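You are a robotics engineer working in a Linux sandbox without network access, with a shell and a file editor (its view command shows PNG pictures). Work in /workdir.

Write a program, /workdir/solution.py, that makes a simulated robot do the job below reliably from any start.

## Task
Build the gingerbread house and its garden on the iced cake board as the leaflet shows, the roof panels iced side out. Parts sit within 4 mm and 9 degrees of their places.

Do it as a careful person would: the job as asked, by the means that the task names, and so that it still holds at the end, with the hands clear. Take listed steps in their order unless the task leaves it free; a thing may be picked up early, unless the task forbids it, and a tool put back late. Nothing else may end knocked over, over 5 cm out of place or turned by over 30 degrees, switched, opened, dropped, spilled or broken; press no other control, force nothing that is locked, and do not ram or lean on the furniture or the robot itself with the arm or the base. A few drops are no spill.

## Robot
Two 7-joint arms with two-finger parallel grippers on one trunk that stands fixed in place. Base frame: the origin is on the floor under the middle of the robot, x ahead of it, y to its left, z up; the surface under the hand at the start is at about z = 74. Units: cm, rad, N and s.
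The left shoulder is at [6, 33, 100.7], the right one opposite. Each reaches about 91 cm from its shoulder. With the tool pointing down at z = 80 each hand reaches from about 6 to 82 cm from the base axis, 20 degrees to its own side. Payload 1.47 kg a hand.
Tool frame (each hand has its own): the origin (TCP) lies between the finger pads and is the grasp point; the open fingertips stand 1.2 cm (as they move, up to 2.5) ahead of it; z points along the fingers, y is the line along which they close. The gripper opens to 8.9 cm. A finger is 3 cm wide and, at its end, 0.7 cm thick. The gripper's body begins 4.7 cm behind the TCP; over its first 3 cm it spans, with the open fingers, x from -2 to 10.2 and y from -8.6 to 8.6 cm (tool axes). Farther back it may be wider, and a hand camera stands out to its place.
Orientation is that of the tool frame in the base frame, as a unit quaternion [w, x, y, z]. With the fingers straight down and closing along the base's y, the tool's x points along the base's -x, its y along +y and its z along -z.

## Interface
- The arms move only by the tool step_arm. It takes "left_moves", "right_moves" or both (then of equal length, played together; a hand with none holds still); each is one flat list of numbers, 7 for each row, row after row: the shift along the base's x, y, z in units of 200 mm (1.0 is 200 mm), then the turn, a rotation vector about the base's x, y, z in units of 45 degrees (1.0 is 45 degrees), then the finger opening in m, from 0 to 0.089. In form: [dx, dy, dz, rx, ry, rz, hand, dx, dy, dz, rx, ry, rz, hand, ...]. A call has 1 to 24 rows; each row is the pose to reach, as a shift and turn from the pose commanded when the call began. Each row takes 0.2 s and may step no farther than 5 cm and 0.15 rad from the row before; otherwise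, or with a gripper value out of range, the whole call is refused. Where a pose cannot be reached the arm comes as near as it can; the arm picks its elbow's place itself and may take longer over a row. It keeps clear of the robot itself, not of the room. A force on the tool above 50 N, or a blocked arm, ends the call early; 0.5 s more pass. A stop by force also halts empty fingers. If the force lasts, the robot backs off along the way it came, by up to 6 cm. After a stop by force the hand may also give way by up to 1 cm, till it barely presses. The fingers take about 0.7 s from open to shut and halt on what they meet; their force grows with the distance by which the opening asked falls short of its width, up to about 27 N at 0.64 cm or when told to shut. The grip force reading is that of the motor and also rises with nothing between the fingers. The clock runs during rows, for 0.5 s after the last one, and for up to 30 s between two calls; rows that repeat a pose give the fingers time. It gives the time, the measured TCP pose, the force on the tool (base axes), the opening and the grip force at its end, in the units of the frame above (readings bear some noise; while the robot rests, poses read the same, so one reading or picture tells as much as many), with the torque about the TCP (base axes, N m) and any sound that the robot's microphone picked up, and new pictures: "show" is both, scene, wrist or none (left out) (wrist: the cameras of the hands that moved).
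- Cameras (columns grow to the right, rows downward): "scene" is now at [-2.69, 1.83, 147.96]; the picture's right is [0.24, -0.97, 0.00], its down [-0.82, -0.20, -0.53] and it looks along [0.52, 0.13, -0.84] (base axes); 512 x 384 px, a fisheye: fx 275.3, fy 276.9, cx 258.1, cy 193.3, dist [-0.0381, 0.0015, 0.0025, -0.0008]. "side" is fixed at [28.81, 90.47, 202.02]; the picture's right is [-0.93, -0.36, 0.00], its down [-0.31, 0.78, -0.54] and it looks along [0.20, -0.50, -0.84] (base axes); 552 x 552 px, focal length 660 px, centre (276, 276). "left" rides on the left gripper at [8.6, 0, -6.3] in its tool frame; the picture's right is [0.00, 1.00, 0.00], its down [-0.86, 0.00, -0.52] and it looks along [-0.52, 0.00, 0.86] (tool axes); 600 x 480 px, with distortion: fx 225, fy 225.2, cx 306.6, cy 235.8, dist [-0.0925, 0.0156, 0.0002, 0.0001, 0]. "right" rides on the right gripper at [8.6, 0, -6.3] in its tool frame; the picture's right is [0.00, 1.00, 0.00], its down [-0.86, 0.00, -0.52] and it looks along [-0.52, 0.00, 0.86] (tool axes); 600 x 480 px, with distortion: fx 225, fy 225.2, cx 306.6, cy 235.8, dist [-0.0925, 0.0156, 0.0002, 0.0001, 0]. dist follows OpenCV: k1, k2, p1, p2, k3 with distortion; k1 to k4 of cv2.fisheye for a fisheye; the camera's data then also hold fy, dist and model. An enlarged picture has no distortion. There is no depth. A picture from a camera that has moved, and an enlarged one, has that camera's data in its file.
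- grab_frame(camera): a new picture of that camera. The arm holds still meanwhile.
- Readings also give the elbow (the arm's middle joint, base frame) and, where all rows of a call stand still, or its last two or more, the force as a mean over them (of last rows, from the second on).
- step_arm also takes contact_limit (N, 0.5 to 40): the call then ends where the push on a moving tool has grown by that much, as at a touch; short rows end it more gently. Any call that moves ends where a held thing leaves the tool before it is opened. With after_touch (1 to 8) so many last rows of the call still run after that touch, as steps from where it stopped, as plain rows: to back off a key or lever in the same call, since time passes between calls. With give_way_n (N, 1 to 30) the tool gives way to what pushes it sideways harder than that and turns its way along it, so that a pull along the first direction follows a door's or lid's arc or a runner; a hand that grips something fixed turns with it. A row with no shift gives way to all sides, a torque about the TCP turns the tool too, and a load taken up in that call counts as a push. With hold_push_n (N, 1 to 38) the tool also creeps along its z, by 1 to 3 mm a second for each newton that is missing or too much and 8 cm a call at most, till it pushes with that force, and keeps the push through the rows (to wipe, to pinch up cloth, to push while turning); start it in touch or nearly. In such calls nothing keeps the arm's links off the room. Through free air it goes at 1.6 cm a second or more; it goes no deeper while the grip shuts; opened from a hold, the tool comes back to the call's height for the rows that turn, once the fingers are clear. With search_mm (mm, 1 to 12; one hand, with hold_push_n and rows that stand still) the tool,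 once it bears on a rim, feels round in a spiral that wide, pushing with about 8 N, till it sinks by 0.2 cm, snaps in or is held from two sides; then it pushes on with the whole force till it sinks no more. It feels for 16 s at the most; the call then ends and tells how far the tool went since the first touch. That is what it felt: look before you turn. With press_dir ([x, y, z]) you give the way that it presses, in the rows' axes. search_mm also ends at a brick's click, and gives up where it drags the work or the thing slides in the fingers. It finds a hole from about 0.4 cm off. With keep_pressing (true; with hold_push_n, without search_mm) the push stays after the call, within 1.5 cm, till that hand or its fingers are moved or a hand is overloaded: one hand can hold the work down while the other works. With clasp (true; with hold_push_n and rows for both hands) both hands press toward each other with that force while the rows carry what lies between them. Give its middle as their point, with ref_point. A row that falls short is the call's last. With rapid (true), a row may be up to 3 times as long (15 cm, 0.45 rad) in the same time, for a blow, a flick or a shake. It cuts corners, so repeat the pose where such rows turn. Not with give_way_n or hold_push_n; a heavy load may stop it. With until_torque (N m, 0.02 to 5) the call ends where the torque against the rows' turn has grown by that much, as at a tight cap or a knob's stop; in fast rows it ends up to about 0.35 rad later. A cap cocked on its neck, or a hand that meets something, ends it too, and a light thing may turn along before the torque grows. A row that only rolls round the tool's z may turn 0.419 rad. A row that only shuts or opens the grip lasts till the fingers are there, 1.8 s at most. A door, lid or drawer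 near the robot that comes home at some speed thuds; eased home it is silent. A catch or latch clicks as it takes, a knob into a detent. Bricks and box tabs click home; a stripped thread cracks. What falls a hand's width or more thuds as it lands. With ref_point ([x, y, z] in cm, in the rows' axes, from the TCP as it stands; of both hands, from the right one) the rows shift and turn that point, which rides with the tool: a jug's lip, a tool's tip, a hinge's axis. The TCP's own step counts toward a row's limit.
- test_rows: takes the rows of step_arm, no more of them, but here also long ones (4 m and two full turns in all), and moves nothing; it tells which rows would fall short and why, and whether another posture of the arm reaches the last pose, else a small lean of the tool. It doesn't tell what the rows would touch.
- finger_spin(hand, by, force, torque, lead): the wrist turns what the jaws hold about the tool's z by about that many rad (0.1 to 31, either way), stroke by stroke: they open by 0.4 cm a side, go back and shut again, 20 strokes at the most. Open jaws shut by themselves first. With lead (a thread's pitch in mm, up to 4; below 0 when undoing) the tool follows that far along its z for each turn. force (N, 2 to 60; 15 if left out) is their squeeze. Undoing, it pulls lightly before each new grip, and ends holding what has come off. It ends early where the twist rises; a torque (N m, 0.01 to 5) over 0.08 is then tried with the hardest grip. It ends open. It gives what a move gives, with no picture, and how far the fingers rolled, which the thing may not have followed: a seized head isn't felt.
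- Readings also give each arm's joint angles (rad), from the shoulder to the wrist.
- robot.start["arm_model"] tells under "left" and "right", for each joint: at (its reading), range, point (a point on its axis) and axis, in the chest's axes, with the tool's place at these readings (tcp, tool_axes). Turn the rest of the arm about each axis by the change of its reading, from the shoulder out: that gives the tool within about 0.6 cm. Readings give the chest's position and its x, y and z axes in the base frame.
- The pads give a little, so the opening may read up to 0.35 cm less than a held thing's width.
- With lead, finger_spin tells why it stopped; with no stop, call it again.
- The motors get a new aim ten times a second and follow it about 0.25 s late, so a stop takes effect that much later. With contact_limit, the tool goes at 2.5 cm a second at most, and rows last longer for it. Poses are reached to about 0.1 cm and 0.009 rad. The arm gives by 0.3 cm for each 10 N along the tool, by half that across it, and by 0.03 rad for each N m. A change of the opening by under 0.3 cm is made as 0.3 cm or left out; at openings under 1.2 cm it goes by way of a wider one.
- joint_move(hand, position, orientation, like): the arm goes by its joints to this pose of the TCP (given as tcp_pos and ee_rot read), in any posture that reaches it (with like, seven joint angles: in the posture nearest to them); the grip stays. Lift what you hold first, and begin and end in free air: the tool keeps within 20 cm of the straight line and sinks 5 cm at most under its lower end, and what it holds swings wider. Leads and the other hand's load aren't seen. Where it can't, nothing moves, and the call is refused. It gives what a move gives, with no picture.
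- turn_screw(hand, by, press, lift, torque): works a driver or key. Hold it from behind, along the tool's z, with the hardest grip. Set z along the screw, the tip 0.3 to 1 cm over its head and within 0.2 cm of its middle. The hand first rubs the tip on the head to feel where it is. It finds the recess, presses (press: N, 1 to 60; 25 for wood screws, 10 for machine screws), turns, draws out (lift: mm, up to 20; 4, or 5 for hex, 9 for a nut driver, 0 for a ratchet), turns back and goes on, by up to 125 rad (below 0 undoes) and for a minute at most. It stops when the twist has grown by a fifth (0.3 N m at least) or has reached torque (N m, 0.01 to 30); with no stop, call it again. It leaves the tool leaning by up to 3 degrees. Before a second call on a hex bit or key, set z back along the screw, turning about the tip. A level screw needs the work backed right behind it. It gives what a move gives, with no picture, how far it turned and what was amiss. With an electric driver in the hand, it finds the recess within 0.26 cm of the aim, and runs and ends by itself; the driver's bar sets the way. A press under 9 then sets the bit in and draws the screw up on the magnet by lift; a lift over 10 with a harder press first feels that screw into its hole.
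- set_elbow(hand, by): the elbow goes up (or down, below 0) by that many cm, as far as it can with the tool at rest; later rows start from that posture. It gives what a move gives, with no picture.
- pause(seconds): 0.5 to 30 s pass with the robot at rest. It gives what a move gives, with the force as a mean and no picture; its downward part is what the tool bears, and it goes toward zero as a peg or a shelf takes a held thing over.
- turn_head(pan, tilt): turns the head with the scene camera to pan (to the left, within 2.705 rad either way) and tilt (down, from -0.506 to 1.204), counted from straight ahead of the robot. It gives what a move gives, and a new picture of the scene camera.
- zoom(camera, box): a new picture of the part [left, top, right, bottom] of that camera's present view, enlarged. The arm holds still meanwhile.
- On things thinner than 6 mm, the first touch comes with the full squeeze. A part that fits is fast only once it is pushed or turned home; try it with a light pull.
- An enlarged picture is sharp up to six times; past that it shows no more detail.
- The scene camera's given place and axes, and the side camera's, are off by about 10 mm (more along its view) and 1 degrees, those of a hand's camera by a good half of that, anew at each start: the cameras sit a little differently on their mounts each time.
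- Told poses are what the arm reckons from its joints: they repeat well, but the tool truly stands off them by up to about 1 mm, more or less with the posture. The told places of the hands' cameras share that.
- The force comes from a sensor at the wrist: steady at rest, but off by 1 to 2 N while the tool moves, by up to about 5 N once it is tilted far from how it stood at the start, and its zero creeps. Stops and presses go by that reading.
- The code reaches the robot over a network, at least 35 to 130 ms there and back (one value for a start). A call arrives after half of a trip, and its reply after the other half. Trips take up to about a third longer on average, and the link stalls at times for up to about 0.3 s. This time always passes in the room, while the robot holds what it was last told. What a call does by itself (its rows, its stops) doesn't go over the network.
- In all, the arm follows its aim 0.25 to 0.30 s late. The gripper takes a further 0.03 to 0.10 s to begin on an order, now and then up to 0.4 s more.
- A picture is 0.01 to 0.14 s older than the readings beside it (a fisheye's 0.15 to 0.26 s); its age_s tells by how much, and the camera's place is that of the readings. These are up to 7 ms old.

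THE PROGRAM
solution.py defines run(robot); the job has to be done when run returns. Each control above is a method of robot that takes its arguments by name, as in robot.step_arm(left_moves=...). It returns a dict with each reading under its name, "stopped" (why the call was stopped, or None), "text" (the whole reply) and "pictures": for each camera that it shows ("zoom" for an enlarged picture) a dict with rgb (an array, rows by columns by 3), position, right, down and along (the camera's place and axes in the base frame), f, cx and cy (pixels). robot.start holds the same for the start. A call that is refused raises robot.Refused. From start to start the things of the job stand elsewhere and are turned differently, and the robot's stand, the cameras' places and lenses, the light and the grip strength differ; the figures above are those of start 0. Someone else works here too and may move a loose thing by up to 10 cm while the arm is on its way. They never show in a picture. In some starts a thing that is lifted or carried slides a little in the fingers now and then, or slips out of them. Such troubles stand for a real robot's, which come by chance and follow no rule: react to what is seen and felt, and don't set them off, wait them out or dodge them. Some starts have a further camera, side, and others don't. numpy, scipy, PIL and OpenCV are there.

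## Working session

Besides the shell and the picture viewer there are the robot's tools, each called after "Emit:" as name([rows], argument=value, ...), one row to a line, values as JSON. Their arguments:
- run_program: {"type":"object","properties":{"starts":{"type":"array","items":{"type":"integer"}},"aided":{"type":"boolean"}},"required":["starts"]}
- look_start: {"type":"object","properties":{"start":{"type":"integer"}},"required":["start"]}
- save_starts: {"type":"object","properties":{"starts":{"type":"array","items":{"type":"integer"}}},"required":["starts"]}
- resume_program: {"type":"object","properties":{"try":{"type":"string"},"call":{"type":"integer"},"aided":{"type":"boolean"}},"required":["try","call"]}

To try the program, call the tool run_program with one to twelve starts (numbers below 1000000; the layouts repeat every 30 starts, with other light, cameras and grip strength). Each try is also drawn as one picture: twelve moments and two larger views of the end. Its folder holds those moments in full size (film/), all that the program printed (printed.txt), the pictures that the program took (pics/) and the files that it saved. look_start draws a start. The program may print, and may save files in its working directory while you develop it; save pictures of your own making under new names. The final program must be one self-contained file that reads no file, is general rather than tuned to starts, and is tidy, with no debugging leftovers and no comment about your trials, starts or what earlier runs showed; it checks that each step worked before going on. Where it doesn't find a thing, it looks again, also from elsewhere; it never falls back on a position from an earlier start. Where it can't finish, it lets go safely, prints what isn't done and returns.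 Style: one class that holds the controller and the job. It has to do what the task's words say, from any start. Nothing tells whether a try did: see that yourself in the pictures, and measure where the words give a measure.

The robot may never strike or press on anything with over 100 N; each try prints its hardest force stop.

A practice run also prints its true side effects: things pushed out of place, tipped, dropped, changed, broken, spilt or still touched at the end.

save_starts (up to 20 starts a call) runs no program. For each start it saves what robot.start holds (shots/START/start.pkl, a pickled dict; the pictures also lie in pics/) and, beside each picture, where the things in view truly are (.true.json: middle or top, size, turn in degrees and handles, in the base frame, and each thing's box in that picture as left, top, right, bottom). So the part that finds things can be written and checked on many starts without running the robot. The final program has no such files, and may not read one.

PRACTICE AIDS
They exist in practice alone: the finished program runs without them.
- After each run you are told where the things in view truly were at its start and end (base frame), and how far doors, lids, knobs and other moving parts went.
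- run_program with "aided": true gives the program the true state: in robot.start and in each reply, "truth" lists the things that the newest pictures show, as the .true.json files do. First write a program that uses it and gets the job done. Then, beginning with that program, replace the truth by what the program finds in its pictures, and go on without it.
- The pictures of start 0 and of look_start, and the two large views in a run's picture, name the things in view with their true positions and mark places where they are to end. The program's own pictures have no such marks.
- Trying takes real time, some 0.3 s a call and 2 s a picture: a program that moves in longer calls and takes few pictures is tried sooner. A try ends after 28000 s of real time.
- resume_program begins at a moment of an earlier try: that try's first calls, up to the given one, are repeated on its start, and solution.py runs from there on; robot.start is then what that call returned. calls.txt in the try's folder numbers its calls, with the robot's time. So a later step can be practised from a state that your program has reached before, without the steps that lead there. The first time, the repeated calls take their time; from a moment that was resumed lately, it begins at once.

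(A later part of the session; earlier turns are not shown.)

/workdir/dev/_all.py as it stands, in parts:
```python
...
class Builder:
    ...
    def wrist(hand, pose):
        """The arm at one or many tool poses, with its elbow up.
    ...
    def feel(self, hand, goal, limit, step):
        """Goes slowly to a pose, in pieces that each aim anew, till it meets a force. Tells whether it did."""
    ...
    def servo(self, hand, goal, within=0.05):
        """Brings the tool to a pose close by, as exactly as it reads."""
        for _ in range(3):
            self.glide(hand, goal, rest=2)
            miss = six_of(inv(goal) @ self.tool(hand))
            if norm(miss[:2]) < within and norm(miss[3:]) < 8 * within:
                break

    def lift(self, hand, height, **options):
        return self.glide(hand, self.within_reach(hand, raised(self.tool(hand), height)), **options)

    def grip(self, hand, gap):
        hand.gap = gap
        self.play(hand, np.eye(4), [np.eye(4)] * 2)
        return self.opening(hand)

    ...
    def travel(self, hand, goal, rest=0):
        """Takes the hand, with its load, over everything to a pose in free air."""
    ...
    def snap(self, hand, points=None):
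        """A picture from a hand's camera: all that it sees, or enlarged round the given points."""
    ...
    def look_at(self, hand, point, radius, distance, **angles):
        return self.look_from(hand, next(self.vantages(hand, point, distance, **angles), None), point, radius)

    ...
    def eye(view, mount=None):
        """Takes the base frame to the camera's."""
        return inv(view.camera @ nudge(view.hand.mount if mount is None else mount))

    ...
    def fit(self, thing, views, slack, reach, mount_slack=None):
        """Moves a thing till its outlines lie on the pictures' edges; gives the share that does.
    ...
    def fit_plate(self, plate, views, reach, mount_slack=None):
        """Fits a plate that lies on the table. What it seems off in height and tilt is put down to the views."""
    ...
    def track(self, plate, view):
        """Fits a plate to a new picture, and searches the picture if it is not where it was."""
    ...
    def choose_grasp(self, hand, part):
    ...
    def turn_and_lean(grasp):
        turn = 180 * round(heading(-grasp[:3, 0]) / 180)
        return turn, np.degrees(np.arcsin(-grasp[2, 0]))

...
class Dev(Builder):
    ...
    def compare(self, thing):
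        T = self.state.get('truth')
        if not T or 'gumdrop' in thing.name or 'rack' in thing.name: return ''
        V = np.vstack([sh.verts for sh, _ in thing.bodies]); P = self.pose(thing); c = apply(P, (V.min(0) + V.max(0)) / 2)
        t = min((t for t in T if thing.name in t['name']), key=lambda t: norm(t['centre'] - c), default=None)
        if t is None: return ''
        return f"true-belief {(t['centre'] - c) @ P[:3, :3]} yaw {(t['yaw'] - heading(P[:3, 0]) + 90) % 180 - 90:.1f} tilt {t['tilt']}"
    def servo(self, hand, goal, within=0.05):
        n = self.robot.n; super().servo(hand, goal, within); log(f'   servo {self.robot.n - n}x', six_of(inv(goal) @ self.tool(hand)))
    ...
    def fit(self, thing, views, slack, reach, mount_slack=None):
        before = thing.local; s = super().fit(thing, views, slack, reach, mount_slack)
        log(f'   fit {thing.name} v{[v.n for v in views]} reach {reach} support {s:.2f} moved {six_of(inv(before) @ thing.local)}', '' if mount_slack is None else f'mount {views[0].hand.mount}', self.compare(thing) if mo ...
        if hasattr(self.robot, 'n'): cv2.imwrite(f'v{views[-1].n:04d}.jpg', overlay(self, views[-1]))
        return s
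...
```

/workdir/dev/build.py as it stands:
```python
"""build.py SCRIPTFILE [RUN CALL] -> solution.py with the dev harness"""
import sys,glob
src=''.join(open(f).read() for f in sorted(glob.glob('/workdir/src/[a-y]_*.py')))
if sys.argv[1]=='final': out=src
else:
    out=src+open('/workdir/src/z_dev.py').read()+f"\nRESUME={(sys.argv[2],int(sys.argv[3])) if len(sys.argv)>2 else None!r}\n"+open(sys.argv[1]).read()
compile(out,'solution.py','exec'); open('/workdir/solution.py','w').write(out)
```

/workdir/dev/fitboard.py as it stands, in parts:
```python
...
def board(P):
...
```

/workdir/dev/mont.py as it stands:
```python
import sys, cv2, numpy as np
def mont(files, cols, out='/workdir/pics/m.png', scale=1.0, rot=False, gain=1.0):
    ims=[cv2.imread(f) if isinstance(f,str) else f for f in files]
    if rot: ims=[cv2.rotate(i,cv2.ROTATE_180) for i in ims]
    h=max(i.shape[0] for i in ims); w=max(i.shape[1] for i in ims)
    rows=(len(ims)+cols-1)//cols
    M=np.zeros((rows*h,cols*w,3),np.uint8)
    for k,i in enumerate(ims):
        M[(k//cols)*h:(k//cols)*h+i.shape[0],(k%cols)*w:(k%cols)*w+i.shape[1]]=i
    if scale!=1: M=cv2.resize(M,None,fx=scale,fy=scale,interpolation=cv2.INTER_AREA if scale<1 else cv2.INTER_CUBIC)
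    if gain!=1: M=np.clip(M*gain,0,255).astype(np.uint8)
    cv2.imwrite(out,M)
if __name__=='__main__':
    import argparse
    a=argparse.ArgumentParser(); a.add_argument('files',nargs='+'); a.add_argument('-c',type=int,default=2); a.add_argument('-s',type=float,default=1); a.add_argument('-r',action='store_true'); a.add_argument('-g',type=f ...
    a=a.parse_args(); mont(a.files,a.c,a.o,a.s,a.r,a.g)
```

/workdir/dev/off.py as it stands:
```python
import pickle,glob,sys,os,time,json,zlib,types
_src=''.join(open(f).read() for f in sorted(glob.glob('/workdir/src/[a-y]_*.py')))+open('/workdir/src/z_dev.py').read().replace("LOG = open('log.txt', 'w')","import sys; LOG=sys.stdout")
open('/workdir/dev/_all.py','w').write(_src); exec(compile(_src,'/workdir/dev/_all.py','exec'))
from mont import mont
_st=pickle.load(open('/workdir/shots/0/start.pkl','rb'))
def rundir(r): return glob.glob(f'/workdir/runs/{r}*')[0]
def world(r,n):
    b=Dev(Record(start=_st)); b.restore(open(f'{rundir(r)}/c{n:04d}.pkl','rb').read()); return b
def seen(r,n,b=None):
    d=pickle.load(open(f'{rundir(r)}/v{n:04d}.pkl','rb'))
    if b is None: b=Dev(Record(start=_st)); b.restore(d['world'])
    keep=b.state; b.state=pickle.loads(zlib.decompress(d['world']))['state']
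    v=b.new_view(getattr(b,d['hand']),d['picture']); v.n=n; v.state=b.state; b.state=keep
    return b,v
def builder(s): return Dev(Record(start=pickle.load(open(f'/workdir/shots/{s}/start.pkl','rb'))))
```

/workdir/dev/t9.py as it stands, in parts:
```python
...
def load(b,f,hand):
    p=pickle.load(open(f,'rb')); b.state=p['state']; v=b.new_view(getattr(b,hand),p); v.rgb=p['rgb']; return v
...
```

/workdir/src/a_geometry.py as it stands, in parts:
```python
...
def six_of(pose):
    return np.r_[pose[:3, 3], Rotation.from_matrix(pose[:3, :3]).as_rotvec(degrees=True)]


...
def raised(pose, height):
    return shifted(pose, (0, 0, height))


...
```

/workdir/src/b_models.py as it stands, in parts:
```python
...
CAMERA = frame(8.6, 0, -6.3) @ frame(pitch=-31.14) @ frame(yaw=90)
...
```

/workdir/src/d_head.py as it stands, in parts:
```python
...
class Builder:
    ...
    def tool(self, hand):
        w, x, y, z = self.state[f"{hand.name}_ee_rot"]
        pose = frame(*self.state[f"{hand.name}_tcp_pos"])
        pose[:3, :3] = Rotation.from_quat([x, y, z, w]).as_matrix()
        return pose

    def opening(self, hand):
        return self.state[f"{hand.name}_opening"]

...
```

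```bash
cd /workdir; cut -c1-170 runs/018_start33/log.txt | head -3; cut -c1-190 runs/018_start31/log.txt | head -14; for s in 30 32; do echo S$s; grep -h "TROUBLE\|stood\|searched\|50\b.*N\|text:" runs/018_start$s/log.txt | cut -c1-190; done; grep -n "stopped" runs/018_start32/log.txt | grep -v "as was asked\|sank and" | cut -c1-200
```

```text
   fit board v[6] reach 1.5 support 0.13 moved [0.09 0.2  0.06 0.03 0.03 0.22]  true-belief [ 0.01 -0.7  -0.1 ] yaw -0.2 tilt 0
   fit board v[6] reach 1.5 support 0.09 moved [ 0.01  0.48 -0.01 -0.01  0.03  2.41]  true-belief [ 0.93  8.97 -0.03] yaw -6.4 tilt 0
Traceback (most recent call last):
S30
   stood at 1.039990577736944 true-belief [-0.07 -0.   -1.04] yaw 0.4 tilt 0
   stood at 1.5500133207057303 true-belief [ 0.05  0.05 -1.55] yaw 0.3 tilt 0
TROUBLE the fence is not in its rack
TROUBLE the fence is not in its rack
S32
   stood at 1.1399999848685667 true-belief [-0.04  0.03 -1.14] yaw -0.1 tilt 0
   #238 stopped: stopped in row 1 (right hand): the force on the tool passed its limit at 50 N (the reading
   searched [-0.22  0.05  0.05 -0.07  0.18 -0.65] [0.2, 0.0, -0.3] true-belief [ 0.03 -0.1   0.04] yaw -0.4 tilt 0
   searched [-0.03  0.05  0.1   0.26 -0.44 -0.05] [0.3, 0.3, 0.2] true-belief [ 0.04 -0.11  0.05] yaw 0.1 tilt 0
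   searched [ 0.01  0.02  0.09 -0.96 -1.1   0.57] [-0.2, -0.3, 1.4] true-belief [ 0.01 -0.05  0.02] yaw -0.4 tilt 2
   searched [-0.25  0.31  0.08  0.86  0.86  0.33] [1.3, 1.0, 5.8] true-belief [-0.02 -0.    0.01] yaw -0.4 tilt 2
138:   #238 stopped: stopped in row 1 (right hand): the force on the tool passed its limit at 50 N (the reading
```

```bash
cd /workdir; cat > dev/t12.py <<'EOF'
from off import *
ims=[]
for r in ('018_start33','018_start31'):
    for f in sorted(glob.glob(rundir(r)+'/v*.pkl'))[:4]:
        ims.append(pickle.load(open(f,'rb'))['picture']['rgb'][::-1,::-1,::-1])
mont(ims,4,scale=0.55)
EOF
cd dev; python t12.py
```

```text
(no output)
```

View /workdir/pics/m.png

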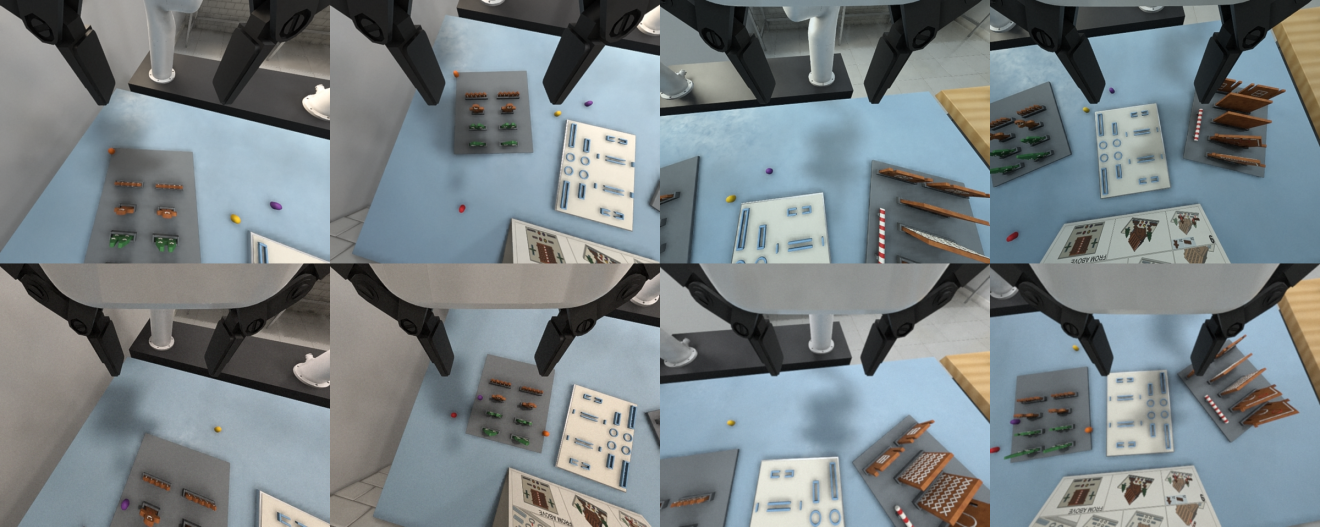

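```bash
cd /workdir; cat > dev/t12.py <<'EOF'
from off import *
for r in ('018_start30','018_start31','018_start32','018_start33'):
    for n in (4,12):
        try: b,v=seen(r,n)
        except Exception as e: continue
        L=v.hand.lens
        print(r,v.hand.name,'lens',L['rgb'].shape,round(L['f'],1),L['cx'],L['cy'],L['dist'],'zoom',v.size,round(v.f,1),v.centre,'cam',six_of(inv(CAMERA)@inv(b.tool(v.hand))@v.told))
mont([rundir('018_start33')+'/v0006.jpg',rundir('018_start31')+'/v0015.jpg'],2)
EOF
cd dev; python t12.py; sed -n 128,142p ../runs/018_start32/log.txt | cut -c1-200; grep -B3 -A3 "TROUBLE" ../runs/018_start30/log.txt | cut -c1-180
```

```text
018_start30 right lens (480, 600, 3) 225.0 306.6 235.8 [-0.09  0.02  0.    0.    0.  ] zoom (600, 479) 195.4 [307.3 235.7] cam [ 0.05 -0.    0.08 -0.04 -0.07 -0.03]
018_start30 left lens (480, 600, 3) 225.0 306.6 235.8 [-0.09  0.02  0.    0.    0.  ] zoom (600, 479) 195.4 [307.3 235.7] cam [-0.08  0.04 -0.05  0.02  0.   -0.05]
018_start31 right lens (480, 600, 3) 225.0 306.6 235.8 [-0.09  0.02  0.    0.    0.  ] zoom (600, 479) 195.4 [307.3 235.7] cam [ 0.    0.04  0.04  0.1  -0.12  0.02]
018_start31 left lens (480, 600, 3) 225.0 306.6 235.8 [-0.09  0.02  0.    0.    0.  ] zoom (600, 479) 195.4 [307.3 235.7] cam [-0.09  0.02 -0.05  0.03 -0.16 -0.07]
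018_start32 right lens (480, 600, 3) 225.0 306.6 235.8 [-0.09  0.02  0.    0.    0.  ] zoom (600, 479) 195.4 [307.3 235.7] cam [-0.01 -0.23  0.01  0.11 -0.03 -0.08]
018_start32 left lens (480, 600, 3) 225.0 306.6 235.8 [-0.09  0.02  0.    0.    0.  ] zoom (600, 479) 195.4 [307.3 235.7] cam [ 0.09 -0.05 -0.07 -0.   -0.11 -0.12]
018_start33 right lens (480, 600, 3) 225.0 306.6 235.8 [-0.09  0.02  0.    0.    0.  ] zoom (600, 479) 195.4 [307.3 235.7] cam [ 0.02  0.03  0.04  0.08 -0.11  0.02]
018_start33 left lens (480, 600, 3) 225.0 306.6 235.8 [-0.09  0.02  0.    0.    0.  ] zoom (600, 479) 195.4 [307.3 235.7] cam [-0.09  0.03 -0.03  0.08 -0.09 -0.04]
   fit board v[224] reach 0.6 support 0.80 moved [ 0.    0.07  0.03  0.04 -0.   -0.15]  true-belief [ 0.05 -0.17 -0.07] yaw -0.5 tilt 0
   servo 1x [-0.    0.05 -0.07  0.01 -0.16  0.13]
   sank [ 0.05  0.06  0.14 -0.09  0.08 -0.19] [-0.1, 0.4, -0.4] true-belief [-0.09  0.01  0.03] yaw 0.3 tilt 12
   fit board v[232] reach 0.6 support 0.82 moved [-0.01 -0.    0.03  0.03 -0.03 -0.02]  true-belief [ 0.06 -0.17 -0.07] yaw -0.5 tilt 0
   placed true-belief [-0.12  0.05 -0.06] yaw 0.5 tilt 21
   fit candy stick v[232] reach 0.5 support 0.81 moved [ 0.24  0.09  0.02 -0.01  0.66  0.36]  true-belief [-0.36 -0.04 -0.08] yaw 0.1 tilt 21
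== #232 t=611 cpu=93 real=796 put candy stick
   fit garden rack v[235] reach 0.6 support 0.79 moved [ 0.03  0.03 -0.44  0.34  0.11  0.05]  
   fit tree foot v[235] reach 0.3 support 0.87 moved [ 0.    0.01  0.   -0.    0.   -0.01]  true-belief [ 0.11 -0.12  0.02] yaw -0.0 tilt 0
   servo 1x [ 0.02 -0.03  0.07 -0.   -0.   -0.28]
   #238 stopped: stopped in row 1 (right hand): the force on the tool passed its limit at 50 N (the reading
== #239 t=632 cpu=95 real=818 took tree foot
   hover 0.64 true-belief [0.21 0.04 0.05] yaw -0.3 tilt 1
   fit board v[241] reach 0.6 support 0.98 moved [-0.09 -0.19 -0.3   0.06  0.26  0.33]  true-belief [0.14 0.02 0.26] yaw -0.8 tilt 0
   servo 2x [ 0.02  0.01 -0.03  0.16  0.01 -0.05]
== #346 t=862 cpu=113 real=1184 put fence
   fit garden rack v[348] reach 0.6 support 0.80 moved [ 0.06  0.14 -0.21 -0.06  0.1   0.  ]  
   fit fence v[348] reach 0.3 support 0.00 moved [0. 0. 0. 0. 0. 0.]  true-belief [-0.08 -0.09 -0.05] yaw 0.1 tilt 0
TROUBLE the fence is not in its rack
== #348 t=868 cpu=115 real=1193 trouble
   fit garden rack v[350] reach 0.6 support 0.83 moved [-0.07 -0.07 -0.26  0.05  0.18  0.02]  
   fit garden rack v[352] reach 0.6 support 0.77 moved [ 0.11  0.04 -0.21 -0.04  0.13 -0.04]  
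   fit fence v[352] reach 0.3 support 0.00 moved [0. 0. 0. 0. 0. 0.]  true-belief [-0.12 -0.06 -0.05] yaw 0.2 tilt 0
TROUBLE the fence is not in its rack
== #352 t=876 cpu=117 real=1204 trouble
   fit garden rack v[354] reach 0.6 support 0.83 moved [-0.13 -0.05 -0.26  0.05  0.19  0.07]  
   fit garden rack v[356] reach 0.6 support 0.79 moved [ 0.12  0.03 -0.18 -0.01  0.14 -0.03]  
```

View /workdir/pics/m.png

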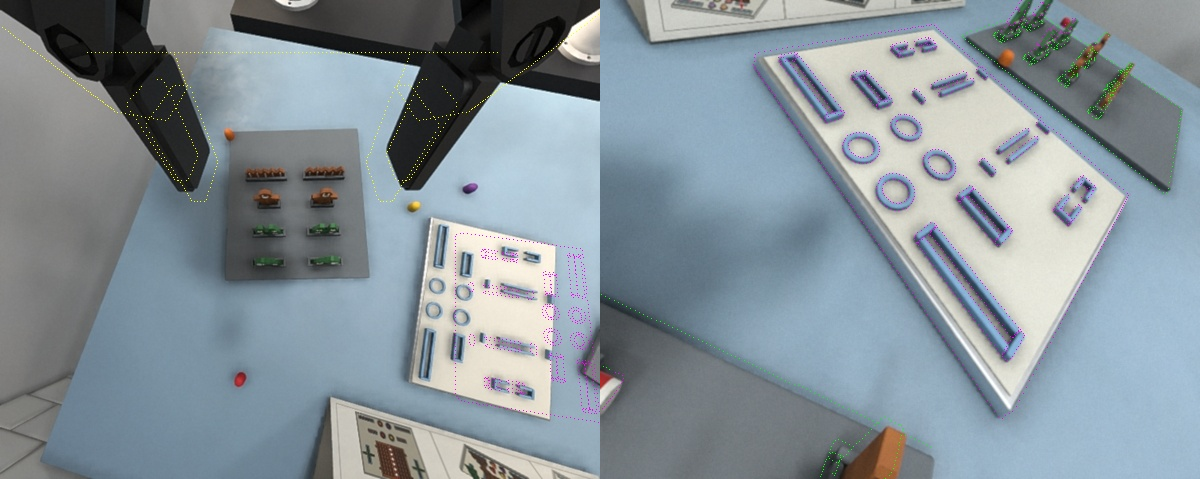

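```bash
cd /workdir; cat > dev/t12.py <<'EOF'
from off import *
import re
log=lambda *a:None
for r in ('018_start31','018_start32','018_start30','016_start4','016_start6'):
    lines=[l for l in open(rundir(r)+'/log.txt') if 'mount' in l]
    groups=[]
    for l in lines:
        ns=sorted(eval(re.search(r'v(\[.*?\])',l).group(1)))
        if len(ns)==5 and ns not in [g[0] for g in groups]: groups.append((ns,np.array(re.search(r'mount \[(.*?)\]',l).group(1).split(),float)))
    for ns,mount in groups:
        b,_=seen(r,ns[-1]); V=[seen(r,n,b)[1] for n in ns]; hand=V[0].hand; hand.mount=mount
        b.fit_plate(b.board,V,1.0); B=b.board.local
        print(r,hand.name,mount)
        for v in V:
            v.camera=v.told; b.board.local=B; s=b.fit(b.board,[v],[1,1,1,2,2,2],1.0); e=b.eye(v)
            tool=v.told@inv(CAMERA); D=inv(tool)@B@inv(b.board.local)@tool
            print('   ',v.n,f'{s:.2f}','tool err',six_of(D),'board',six_of(inv(B)@b.board.local),'vs reading',six_of(inv(b.tool.__func__(Record(state=v.state),hand))@tool),'stretch',int(b.wrist(hand,tool).stretch))
        b.board.local=B
mont([rundir('018_start32')+'/v0235.jpg',rundir('018_start30')+'/v0348.jpg'],2)
EOF
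cd dev; python t12.py
```

```text
   fit board v[15, 18, 20, 22, 26] reach 1.0 support 0.78 moved [0.09 0.16 0.12 0.1  0.06 0.59]  true-belief [ 0.01  0.21 -0.16] yaw -0.4 tilt 0
018_start31 left [ 0.22  0.19 -1.01  0.04 -0.14 -0.47]
   fit board v[15] reach 1.0 support 0.98 moved [ 0.12  0.07  0.02 -0.03 -0.65 -0.52]  true-belief [-0.1   0.13 -0.05] yaw 0.1 tilt 0
    15 0.98 tool err [ 0.24 -0.11 -0.01 -0.54 -0.63 -0.05] board [ 0.12  0.07  0.02 -0.03 -0.65 -0.52] vs reading [ 0.02  0.03 -0.06 -0.15  0.1   0.01] stretch 57
   fit board v[18] reach 1.0 support 0.93 moved [-0.03  0.02  0.26 -0.02  0.38 -0.06]  true-belief [ 0.03  0.18 -0.3 ] yaw -0.4 tilt 0
    18 0.93 tool err [-0.12  0.06  0.15  0.21 -0.25  0.22] board [-0.03  0.02  0.26 -0.02  0.38 -0.06] vs reading [ 0.06 -0.08  0.04 -0.04  0.1   0.1 ] stretch 49
   fit board v[20] reach 1.0 support 0.97 moved [-0.01  0.01  0.12 -0.24  0.22 -0.07]  true-belief [ 0.02  0.19 -0.16] yaw -0.4 tilt 0
    20 0.97 tool err [-0.01 -0.06  0.1  -0.22 -0.19 -0.17] board [-0.01  0.01  0.12 -0.24  0.22 -0.07] vs reading [ 0.   -0.11 -0.05  0.2   0.05  0.01] stretch 40
   fit board v[22] reach 1.0 support 0.98 moved [ 0.02  0.05 -0.03  0.09 -0.21 -0.12]  true-belief [-0.01  0.15 -0.01] yaw -0.3 tilt 0
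    22 0.98 tool err [ 0.01  0.07 -0.05  0.22 -0.01  0.13] board [ 0.02  0.05 -0.03  0.09 -0.21 -0.12] vs reading [-0.   -0.01 -0.09  0.   -0.19 -0.03] stretch 48
   fit board v[26] reach 1.0 support 0.95 moved [-0.03  0.09  0.17  0.32  0.21 -0.27]  true-belief [ 0.04  0.12 -0.21] yaw -0.2 tilt 0
    26 0.95 tool err [ 0.03 -0.17  0.17 -0.45  0.11 -0.03] board [-0.03  0.09  0.17  0.32  0.21 -0.27] vs reading [-0.01  0.09  0.01 -0.1  -0.09  0.1 ] stretch 57
   fit board v[15, 18, 20, 23, 27] reach 1.0 support 0.95 moved [-0.11  0.16  0.08  0.14 -0.02  0.1 ]  true-belief [ 0.01 -0.07 -0.12] yaw 0.2 tilt 0
018_start32 left [-0.14 -0.42 -0.68 -0.34  0.25  0.05]
   fit board v[15] reach 1.0 support 0.99 moved [ 0.06  0.01  0.03 -0.14 -0.07 -0.04]  true-belief [-0.05 -0.08 -0.07] yaw 0.3 tilt 0
    15 0.99 tool err [ 0.06  0.06  0.01 -0.01 -0.17  0.03] board [ 0.06  0.01  0.03 -0.14 -0.07 -0.04] vs reading [-0.04 -0.05  0.02 -0.02  0.06  0.03] stretch 54
   fit board v[18] reach 1.0 support 0.98 moved [-0.01  0.02  0.11  0.08  0.07 -0.02]  true-belief [ 0.01 -0.09 -0.15] yaw 0.2 tilt 0
    18 0.98 tool err [-0.09  0.02  0.06  0.07 -0.02  0.08] board [-0.01  0.02  0.11  0.08  0.07 -0.02] vs reading [ 0.02  0.08 -0.04  0.06  0.14  0.05] stretch 47
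   fit board v[20] reach 1.0 support 0.96 moved [-0.01  0.03  0.07  0.2   0.05  0.04]  true-belief [ 0.02 -0.09 -0.11] yaw 0.2 tilt 0
    20 0.96 tool err [-0.01  0.01  0.05  0.12 -0.15  0.09] board [-0.01  0.03  0.07  0.2   0.05  0.04] vs reading [ 0.12  0.05 -0.    0.09 -0.01 -0.02] stretch 37
   fit board v[23] reach 1.0 support 0.98 moved [-0.   -0.01  0.07  0.04 -0.1  -0.05]  true-belief [ 0.01 -0.06 -0.11] yaw 0.3 tilt 0
    23 0.98 tool err [-0.03  0.04  0.05  0.09 -0.04  0.06] board [-0.   -0.01  0.07  0.04 -0.1  -0.05] vs reading [ 0.07 -0.02  0.03  0.16 -0.11  0.02] stretch 47
   fit board v[27] reach 1.0 support 0.93 moved [ 0.02 -0.01  0.09  0.05 -0.08  0.11]  true-belief [-0.02 -0.06 -0.13] yaw 0.1 tilt 0
    27 0.93 tool err [ 0.07 -0.05  0.08 -0.   -0.13  0.08] board [ 0.02 -0.01  0.09  0.05 -0.08  0.11] vs reading [-0.05 -0.04 -0.06 -0.15 -0.09  0.07] stretch 54
   fit board v[36, 38, 41, 44, 46] reach 1.0 support 0.96 moved [-0.13 -0.24 -0.24  0.07 -0.05  0.32]  true-belief [0.14 0.17 0.2 ] yaw -0.1 tilt 0
018_start32 right [-0.22  0.75  0.    0.57  0.57 -0.61]
   fit board v[36] reach 1.0 support 1.00 moved [-0.03  0.02 -0.2  -0.01  0.07 -0.1 ]  true-belief [0.17 0.14 0.16] yaw -0.0 tilt 0
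    36 1.00 tool err [ 0.06  0.11 -0.16  0.08  0.06 -0.05] board [-0.03  0.02 -0.2  -0.01  0.07 -0.1 ] vs reading [ 0.09  0.04  0.11 -0.03 -0.05  0.04] stretch 47
   fit board v[38] reach 1.0 support 0.97 moved [-0.01 -0.   -0.28 -0.02 -0.06  0.09]  true-belief [0.16 0.17 0.24] yaw -0.2 tilt 0
    38 0.97 tool err [-0.11  0.01 -0.24  0.03 -0.06  0.09] board [-0.01 -0.   -0.28 -0.02 -0.06  0.09] vs reading [ 0.11  0.05  0.12 -0.06 -0.08  0.05] stretch 55
   fit board v[41] reach 1.0 support 0.99 moved [ 0.01  0.   -0.23  0.12  0.02 -0.04]  true-belief [0.14 0.17 0.19] yaw -0.1 tilt 0
    41 0.99 tool err [ 0.07  0.02 -0.22  0.12 -0.03 -0.01] board [ 0.01  0.   -0.23  0.12  0.02 -0.04] vs reading [ 0.19 -0.04  0.12  0.06  0.02  0.09] stretch 53
   fit board v[44] reach 1.0 support 0.92 moved [-0.    0.04 -0.22 -0.11  0.17 -0.12]  true-belief [0.14 0.13 0.18] yaw 0.0 tilt 0
    44 0.92 tool err [-0.2  -0.09 -0.17 -0.21  0.12 -0.02] board [-0.    0.04 -0.22 -0.11  0.17 -0.12] vs reading [ 0.16 -0.07  0.13  0.08 -0.11 -0.01] stretch 55
   fit board v[46] reach 1.0 support 0.99 moved [ 0.   -0.02 -0.22  0.17 -0.26  0.03]  true-belief [0.15 0.19 0.18] yaw -0.1 tilt 0
    46 0.99 tool err [ 0.09  0.04 -0.19  0.28 -0.01  0.13] board [ 0.   -0.02 -0.22  0.17 -0.26  0.03] vs reading [ 0.11 -0.04  0.15  0.03 -0.11  0.03] stretch 47
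   fit board v[15, 18, 21, 24, 27] reach 1.0 support 0.97 moved [ 0.38  0.29 -0.01  0.06 -0.02 -0.29]  true-belief [-0.02  0.15 -0.03] yaw -0.2 tilt 0
018_start30 left [ 0.29  0.41 -0.31 -0.06 -0.16  0.27]
   fit board v[15] reach 1.0 support 0.99 moved [ 0.01 -0.01 -0.02 -0.13 -0.06 -0.02]  true-belief [-0.03  0.16 -0.02] yaw -0.2 tilt 0
    15 0.99 tool err [ 0.04  0.01 -0.01  0.04 -0.14  0.02] board [ 0.01 -0.01 -0.02 -0.13 -0.06 -0.02] vs reading [ 0.06 -0.01 -0.07 -0.03 -0.01 -0.05] stretch 44
   fit board v[18] reach 1.0 support 0.99 moved [-0.01  0.01  0.02  0.16 -0.02 -0.04]  true-belief [-0.01  0.14 -0.06] yaw -0.2 tilt 0
    18 0.99 tool err [-0.01  0.04  0.01  0.17 -0.01  0.  ] board [-0.01  0.01  0.02  0.16 -0.02 -0.04] vs reading [-0.01 -0.07 -0.03  0.02  0.02 -0.03] stretch 30
   fit board v[21] reach 1.0 support 0.97 moved [ 0.02  0.01 -0.04 -0.06 -0.07  0.  ]  true-belief [-0.03  0.14  0.  ] yaw -0.2 tilt 0
    21 0.97 tool err [-0.02 -0.01 -0.04 -0.06  0.03  0.05] board [ 0.02  0.01 -0.04 -0.06 -0.07  0.  ] vs reading [-0.01 -0.05 -0.04 -0.02  0.03  0.04] stretch 59
   fit board v[24] reach 1.0 support 0.96 moved [ 0.01  0.01  0.01  0.06  0.04 -0.04]  true-belief [-0.03  0.14 -0.05] yaw -0.2 tilt 0
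    24 0.96 tool err [ 0.03 -0.01  0.01  0.   -0.08 -0.01] board [ 0.01  0.01  0.01  0.06  0.04 -0.04] vs reading [-0.09 -0.03  0.01 -0.   -0.02 -0.09] stretch 59
   fit board v[27] reach 1.0 support 0.94 moved [ 0.01  0.01 -0.01  0.09 -0.05  0.03]  true-belief [-0.02  0.14 -0.03] yaw -0.3 tilt 0
    27 0.94 tool err [ 0.03 -0.02 -0.   -0.05 -0.09  0.02] board [ 0.01  0.01 -0.01  0.09 -0.05  0.03] vs reading [ 0.03  0.09  0.   -0.04 -0.07 -0.13] stretch 44
   fit board v[37, 40, 43, 46, 49] reach 1.0 support 0.95 moved [ 0.03  0.11 -0.08 -0.1  -0.1  -0.51]  true-belief [-0.05  0.03  0.04] yaw 0.3 tilt 0
018_start30 right [ 0.59 -0.37 -0.41 -0.29  0.31  0.49]
   fit board v[37] reach 1.0 support 0.99 moved [ 0.    0.02 -0.07 -0.16  0.   -0.01]  true-belief [-0.05  0.01  0.03] yaw 0.3 tilt 0
    37 0.99 tool err [-0.02  0.08 -0.06  0.14 -0.01 -0.06] board [ 0.    0.02 -0.07 -0.16  0.   -0.01] vs reading [ 0.09 -0.09  0.01  0.08 -0.01 -0.02] stretch 54
   fit board v[40] reach 1.0 support 1.00 moved [-0.06  0.01  0.01  0.12 -0.04  0.01]  true-belief [ 0.02  0.03 -0.05] yaw 0.3 tilt 0
    40 1.00 tool err [-0.02 -0.09  0.03 -0.07  0.08 -0.06] board [-0.06  0.01  0.01  0.12 -0.04  0.01] vs reading [-0.02 -0.07  0.01  0.03  0.01  0.02] stretch 50
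   fit board v[43] reach 1.0 support 1.00 moved [ 0.02 -0.01 -0.09 -0.22 -0.05 -0.02]  true-belief [-0.06  0.04  0.05] yaw 0.3 tilt 0
    43 1.00 tool err [ 0.06  0.01 -0.08 -0.06 -0.21 -0.06] board [ 0.02 -0.01 -0.09 -0.22 -0.05 -0.02] vs reading [-0.03 -0.08  0.05 -0.03  0.03 -0.05] stretch 58
   fit board v[46] reach 1.0 support 0.99 moved [ 0.01  0.01 -0.07 -0.13 -0.22  0.  ]  true-belief [-0.05  0.02  0.03] yaw 0.3 tilt 0
    46 0.99 tool err [-0.03 -0.04 -0.05 -0.11  0.23 -0.02] board [ 0.01  0.01 -0.07 -0.13 -0.22  0.  ] vs reading [-0.05  0.08  0.03  0.03  0.07 -0.04] stretch 54
   fit board v[49] reach 1.0 support 0.94 moved [-0.04 -0.02 -0.03 -0.09 -0.03 -0.07]  true-belief [-0.01  0.05 -0.01] yaw 0.3 tilt 0
    49 0.94 tool err [-0.04  0.05 -0.02  0.01  0.11 -0.04] board [-0.04 -0.02 -0.03 -0.09 -0.03 -0.07] vs reading [ 0.07  0.03  0.05 -0.02 -0.01 -0.16] stretch 58
   fit board v[14, 17, 21, 24, 27] reach 1.0 support 0.97 moved [-0.15 -0.8   0.11 -0.12  0.08  0.28]  true-belief [-0.16  0.   -0.1 ] yaw 0.0 tilt 0
016_start4 left [ 0.13  0.22 -0.09 -0.97 -0.21 -0.03]
   fit board v[14] reach 1.0 support 0.99 moved [-0.01  0.02  0.01 -0.12  0.19  0.12]  true-belief [-0.15 -0.02 -0.05] yaw -0.1 tilt 0
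    14 0.99 tool err [-0.03 -0.09 -0.02 -0.2   0.02 -0.16] board [-0.01  0.02  0.01 -0.12  0.19  0.12] vs reading [ 0.06  0.12 -0.01 -0.03  0.06 -0.1 ] stretch 53
   fit board v[17] reach 1.0 support 0.98 moved [-0.02  0.01  0.1   0.12  0.02 -0.01]  true-belief [-0.14 -0.   -0.14] yaw 0.1 tilt 0
    17 0.98 tool err [ 0.05  0.03  0.09  0.1  -0.02 -0.07] board [-0.02  0.01  0.1   0.12  0.02 -0.01] vs reading [-0.06  0.05 -0.   -0.03  0.05  0.08] stretch 55
   fit board v[21] reach 1.0 support 0.97 moved [-0.01 -0.    0.07  0.04 -0.04 -0.03]  true-belief [-0.14  0.   -0.11] yaw 0.1 tilt 0
    21 0.97 tool err [-0.01  0.02  0.06  0.05 -0.05 -0.01] board [-0.01 -0.    0.07  0.04 -0.04 -0.03] vs reading [ 0.08  0.08 -0.03 -0.04 -0.    0.  ] stretch 48
   fit board v[24] reach 1.0 support 0.95 moved [-0.01 -0.01  0.05 -0.03  0.1  -0.02]  true-belief [-0.15  0.01 -0.09] yaw 0.1 tilt 0
    24 0.95 tool err [ 0.01  0.02  0.04  0.08  0.02 -0.07] board [-0.01 -0.01  0.05 -0.03  0.1  -0.02] vs reading [-0.02 -0.13 -0.03  0.05  0.02 -0.05] stretch 55
   fit board v[27] reach 1.0 support 0.99 moved [ 0.02  0.01  0.06  0.03 -0.07 -0.03]  true-belief [-0.18 -0.01 -0.1 ] yaw 0.1 tilt 0
    27 0.99 tool err [-0.01  0.02  0.04 -0.06 -0.05 -0.03] board [ 0.02  0.01  0.06  0.03 -0.07 -0.03] vs reading [ 0.08 -0.12  0.03  0.05  0.04  0.  ] stretch 46
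   fit board v[34, 36, 39, 42, 45] reach 1.0 support 0.97 moved [-0.16 -0.   -0.1  -0.15 -0.02 -0.19]  true-belief [-0.  0. -0.] yaw 0.2 tilt 0
016_start4 right [-0.22  0.14 -0.86 -1.   -0.09 -0.15]
   fit board v[34] reach 1.0 support 1.00 moved [ 0.   -0.01 -0.05 -0.19  0.04  0.02]  true-belief [-0.01  0.02  0.01] yaw 0.2 tilt 0
    34 1.00 tool err [ 0.06 -0.03 -0.04 -0.14 -0.11 -0.07] board [ 0.   -0.01 -0.05 -0.19  0.04  0.02] vs reading [-0.01  0.09  0.05 -0.01 -0.05 -0.01] stretch 45
   fit board v[36] reach 1.0 support 0.97 moved [-0.01  0.05 -0.02  0.32  0.    0.12]  true-belief [ 0.01 -0.04 -0.02] yaw 0.1 tilt 0
    36 0.97 tool err [-0.09  0.06 -0.03  0.23  0.25  0.  ] board [-0.01  0.05 -0.02  0.32  0.    0.12] vs reading [ 0.02  0.09  0.04  0.    0.03 -0.02] stretch 54
   fit board v[39] reach 1.0 support 0.97 moved [ 0.   -0.   -0.04 -0.1  -0.07  0.02]  true-belief [-0.    0.01 -0.  ] yaw 0.2 tilt 0
    39 0.97 tool err [-0.01  0.02 -0.03  0.08  0.1   0.03] board [ 0.   -0.   -0.04 -0.1  -0.07  0.02] vs reading [ 0.08 -0.05  0.08  0.01 -0.02  0.09] stretch 51
   fit board v[42] reach 1.0 support 0.98 moved [-0.   -0.03 -0.07 -0.31  0.03  0.09]  true-belief [0.   0.03 0.03] yaw 0.1 tilt 0
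    42 0.98 tool err [-0.03  0.11 -0.06  0.31 -0.01 -0.09] board [-0.   -0.03 -0.07 -0.31  0.03  0.09] vs reading [ 0.   -0.09  0.06 -0.04  0.13  0.02] stretch 54
   fit board v[45] reach 1.0 support 1.00 moved [-0.01  0.03 -0.03  0.12  0.17  0.09]  true-belief [ 0.   -0.02 -0.01] yaw 0.1 tilt 0
    45 1.00 tool err [ 0.01 -0.06 -0.03 -0.18  0.01 -0.13] board [-0.01  0.03 -0.03  0.12  0.17  0.09] vs reading [-0.02 -0.08  0.06 -0.06 -0.04  0.01] stretch 52
   fit board v[14, 18, 22, 25, 28] reach 1.0 support 0.95 moved [-0.27 -0.18 -0.25 -0.17  0.03  0.51]  true-belief [-0.07 -0.06 -0.06] yaw -0.3 tilt 0
016_start6 left [ 0.33  0.01  0.38  0.21 -0.62 -0.74]
   fit board v[14] reach 1.0 support 0.94 moved [-0.   -0.02  0.01  0.02 -0.05  0.  ]  true-belief [-0.07 -0.03 -0.05] yaw -0.3 tilt 0
    14 0.94 tool err [-0.04  0.01 -0.01 -0.01  0.06 -0.01] board [-0.   -0.02  0.01  0.02 -0.05  0.  ] vs reading [ 0.02  0.01 -0.11  0.18  0.11 -0.01] stretch 51
   fit board v[18] reach 1.0 support 0.99 moved [-0.02  0.04 -0.02  0.03  0.07  0.02]  true-belief [-0.05 -0.1  -0.02] yaw -0.3 tilt 0
    18 0.99 tool err [ 0.    0.01 -0.04  0.04  0.06 -0.03] board [-0.02  0.04 -0.02  0.03  0.07  0.02] vs reading [-0.03 -0.08  0.02 -0.07 -0.01 -0.13] stretch 59
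   fit board v[22] reach 1.0 support 0.98 moved [ 0.   -0.    0.03  0.06 -0.03  0.  ]  true-belief [-0.07 -0.05 -0.07] yaw -0.3 tilt 0
    22 0.98 tool err [-0.02  0.02  0.03  0.05  0.04  0.02] board [ 0.   -0.    0.03  0.06 -0.03  0.  ] vs reading [-0.04  0.05 -0.09  0.01  0.07 -0.06] stretch 46
   fit board v[25] reach 1.0 support 0.99 moved [-0.01  0.02  0.03 -0.03 -0.03  0.05]  true-belief [-0.06 -0.07 -0.07] yaw -0.3 tilt 0
    25 0.99 tool err [-0.03  0.04  0.01  0.03  0.03  0.05] board [-0.01  0.02  0.03 -0.03 -0.03  0.05] vs reading [ 0.12  0.03 -0.06 -0.03 -0.05 -0.12] stretch 44
   fit board v[28] reach 1.0 support 0.91 moved [ 0.01  0.    0.02  0.11  0.03 -0.02]  true-belief [-0.08 -0.06 -0.06] yaw -0.2 tilt 0
    28 0.91 tool err [-0.01 -0.05  0.02 -0.1   0.01  0.04] board [ 0.01  0.    0.02  0.11  0.03 -0.02] vs reading [ 0.1  -0.04 -0.12 -0.1   0.05 -0.06] stretch 59
   fit board v[38, 40, 43, 45, 49] reach 1.0 support 0.95 moved [-0.08  0.07 -0.02  0.01 -0.09 -0.07]  true-belief [ 0.02 -0.13 -0.04] yaw -0.2 tilt 0
016_start6 right [ 0.23  0.44 -0.82 -1.12 -0.19  0.37]
   fit board v[38] reach 1.0 support 0.99 moved [ 0.04  0.03  0.04 -0.12 -0.23  0.07]  true-belief [-0.02 -0.16 -0.08] yaw -0.3 tilt 0
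    38 0.99 tool err [ 0.09 -0.02  0.06 -0.11 -0.23 -0.07] board [ 0.04  0.03  0.04 -0.12 -0.23  0.07] vs reading [-0.08 -0.02  0.01  0.05  0.15 -0.14] stretch 45
   fit board v[40] reach 1.0 support 0.94 moved [-0.04 -0.01 -0.03 -0.14 -0.05  0.1 ]  true-belief [ 0.05 -0.13 -0.01] yaw -0.3 tilt 0
    40 0.94 tool err [ 0.05  0.04 -0.04  0.14 -0.1   0.03] board [-0.04 -0.01 -0.03 -0.14 -0.05  0.1 ] vs reading [-0.   -0.01  0.08 -0.08  0.05 -0.07] stretch 53
   fit board v[43] reach 1.0 support 0.99 moved [ 0.    0.    0.    0.1  -0.03  0.  ]  true-belief [ 0.01 -0.13 -0.04] yaw -0.2 tilt 0
    43 0.99 tool err [-0.01  0.02  0.    0.1   0.04  0.02] board [ 0.    0.    0.    0.1  -0.03  0.  ] vs reading [ 0.05  0.06  0.08  0.11  0.07 -0.16] stretch 50
   fit board v[45] reach 1.0 support 0.98 moved [-0.04  0.   -0.06  0.05 -0.01 -0.04]  true-belief [ 0.06 -0.13  0.02] yaw -0.2 tilt 0
    45 0.98 tool err [ 0.04  0.04 -0.06  0.06 -0.02  0.02] board [-0.04  0.   -0.06  0.05 -0.01 -0.04] vs reading [-0.02 -0.01  0.1   0.15 -0.09 -0.06] stretch 51
   fit board v[49] reach 1.0 support 0.91 moved [ 0.    0.01  0.02 -0.06  0.    0.05]  true-belief [ 0.01 -0.14 -0.06] yaw -0.2 tilt 0
    49 0.91 tool err [-0.02  0.01  0.02  0.05  0.03  0.05] board [ 0.    0.01  0.02 -0.06  0.    0.05] vs reading [ 0.08 -0.06  0.02 -0.1  -0.07 -0.08] stretch 60
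```

View /workdir/pics/m.png

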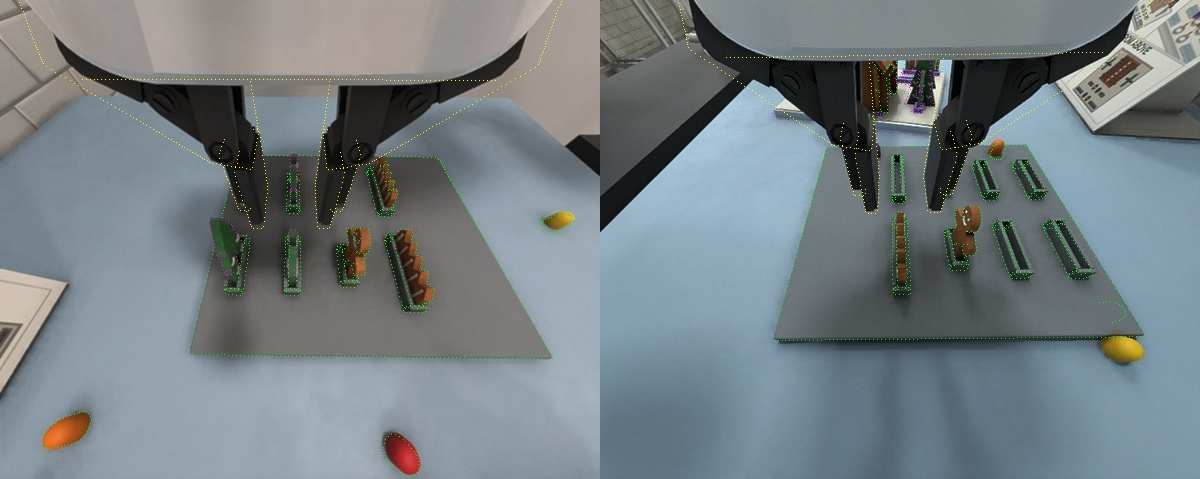

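```bash
cd /workdir; cat > dev/s4.py <<'EOF'
def script(b):
    hand=b.right; part=b.parts[7]
    grasp=b.choose_grasp(hand,part); hand.gap=3.0
    b.travel(hand,raised(b.pose(part)@grasp,7),rest=2); b.track(part.on,b.snap(hand))
    pose=b.pose(part)@grasp; b.servo(hand,raised(pose,4.5),0.08); b.feel(hand,pose,6,0.35)
    log(six_of(inv(pose)@b.tool(hand)),b.state['right_contact_force'],b.turn_and_lean(grasp))
    for g in (2.4,1.8,1.3,0):
        b.grip(hand,g); log(g,b.opening(hand),b.state['right_contact_force'],b.state['right_moment'],b.state['stopped'],b.compare(part),b.compare(b.parts[9]),b.compare(b.parts[10]))
    cv2.imwrite('head.png',b.robot.turn_head(pan=-0.4,tilt=0.85)['pictures']['scene']['rgb'][:,:,::-1])
    cv2.imwrite('grip.png',b.snap(hand).rgb[::-1,::-1,::-1])
    b.grip(hand,3.0); b.lift(hand,8); hand.gap=6
    for g in b.gumdrops:
        p=raised(b.pose(g),1)[:3,3]; log(g.name,p)
        for k,(sl,d) in enumerate((((0,10,20),11),((50,60),12))):
            try:
                v=b.look_at(hand,p,2.2,d,slants=sl); cv2.imwrite(f'g_{g.name[:3]}{k}.png',v.rgb[::-1,::-1,::-1]); log(v.n)
            except Trouble as e: log(e)
EOF
python dev/build.py dev/s4.py 018_start32 232
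```

```text
(no output)
```

Emit:
resume_program(try="018_start32", call=232, aided=true)

```text
start 32: the program ran to its end; ended at 685 s after 30 calls; force stops 0; side effects: none; picture: runs/019_start32/film.png
truly, at the start (base frame, cm): iced cake board middle [62.4, 8.5, 75.0], turned -172.0 degrees; gingerbread wall middle [53.9, 43.1, 78.2], turned -84.0 degrees; gingerbread gable middle [72.4, 38.5, 80.9], turned -84.0 degrees; gingerbread roof panel middle [60.5, 37.3, 79.2], turned -84.0 degrees; tree foot middle [71.0, -21.0, 77.5], turned -90.0 degrees; tree top middle [76.5, -21.0, 78.8], turned -90.0 degrees; gingerbread man middle [65.5, -21.0, 78.1], turned -90.0 degrees; gingerbread fence middle [60.0, -20.5, 76.6], turned -90.0 degrees; gingerbread wall middle [55.2, 30.3, 78.2], turned -84.0 degrees; gingerbread gable middle [77.9, 39.0, 80.9], turned -84.0 degrees; gingerbread roof panel middle [66.3, 37.9, 79.2], turned -84.0 degrees; tree foot middle [71.0, -31.0, 77.5], turned -90.0 degrees; tree top middle [76.5, -31.0, 78.8], turned -90.0 degrees; gingerbread man middle [65.5, -31.0, 78.1], turned -90.0 degrees; gingerbread fence middle [60.0, -31.5, 76.6], turned -90.0 degrees; candy stick middle [70.0, 27.8, 76.3], turned 6.0 degrees
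truly, at the end (base frame, cm): iced cake board middle [49.1, 7.0, 75.0], turned -173.0 degrees; gingerbread wall middle [54.2, 3.1, 78.6], turned -83.0 degrees; gingerbread gable middle [50.3, -1.1, 81.3], turned 8.0 degrees; gingerbread roof panel middle [53.1, 2.8, 84.4], turned 98.0 degrees; tree foot middle [65.4, -21.1, 77.5], turned -90.0 degrees; tree top middle [70.8, -21.2, 78.8], turned -90.0 degrees; gingerbread man middle [59.9, -21.1, 78.1], turned -90.0 degrees; gingerbread fence middle [54.3, -20.5, 76.6], turned -90.0 degrees; gingerbread wall middle [45.3, 1.9, 78.6], turned -82.0 degrees; gingerbread gable middle [49.4, 6.0, 81.3], turned -172.0 degrees; gingerbread roof panel middle [46.6, 2.0, 84.4], turned -82.0 degrees; tree foot middle [65.3, -31.1, 77.5], turned -90.0 degrees; tree top middle [70.8, -31.1, 78.8], turned -90.0 degrees; gingerbread man middle [59.8, -31.1, 78.1], turned -90.0 degrees; gingerbread fence middle [54.3, -31.6, 76.6], turned -90.0 degrees; candy stick middle [49.8, 2.5, 87.9], turned -82.0 degrees
```

```bash
cd /workdir; cut -c1-330 runs/019*/log.txt; python dev/mont.py runs/019*/g_*.png -c 4 -s 0.5
```

```text
   fit garden rack v[235] reach 0.6 support 0.78 moved [ 0.02 -0.01 -0.43  0.31  0.11  0.08]  
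   servo 2x [ 0.04  0.01  0.   -0.41  0.08  0.4 ]
[ 0.    0.01  0.    0.16  0.   -0.08] [0.2, 0.3, -0.4] (0, np.float64(-0.0))
2.4 2.4 [0.3, 0.2, -0.4] [-0.03, 0.07, 0.03] None true-belief [ 0.12 -0.06  0.03] yaw -0.1 tilt 0 true-belief [ 0.23 -0.16  0.02] yaw -0.1 tilt 0 true-belief [ 0.13 -0.18  0.02] yaw -0.1 tilt 0
1.8 1.8 [0.2, 0.5, -0.3] [-0.06, 0.05, 0.03] None true-belief [ 0.12 -0.06  0.03] yaw -0.1 tilt 0 true-belief [ 0.23 -0.16  0.02] yaw -0.1 tilt 0 true-belief [ 0.13 -0.18  0.02] yaw -0.1 tilt 0
1.3 1.28 [0.2, 0.4, -0.4] [-0.04, 0.05, 0.02] None true-belief [ 0.12 -0.06  0.03] yaw -0.1 tilt 0 true-belief [ 0.23 -0.16  0.02] yaw -0.1 tilt 0 true-belief [ 0.13 -0.18  0.02] yaw -0.1 tilt 0
0 0.64 [0.3, 0.4, -0.2] [-0.06, 0.07, 0.03] None true-belief [ 0.12 -0.06  0.03] yaw -0.1 tilt 1 true-belief [ 0.23 -0.16  0.02] yaw -0.1 tilt 0 true-belief [ 0.13 -0.18  0.02] yaw -0.1 tilt 0
yellow gumdrop [ 33.9  -27.14  75.  ]
248
the right hand gets no view of a place
red gumdrop [57.95 -7.19 75.  ]
250
the right hand gets no view of a place
purple gumdrop [81.78 -4.25 75.  ]
252
255
orange gumdrop [81.37 -8.22 75.  ]
259
262
== #262 t=684 cpu=8 real=688 end
```

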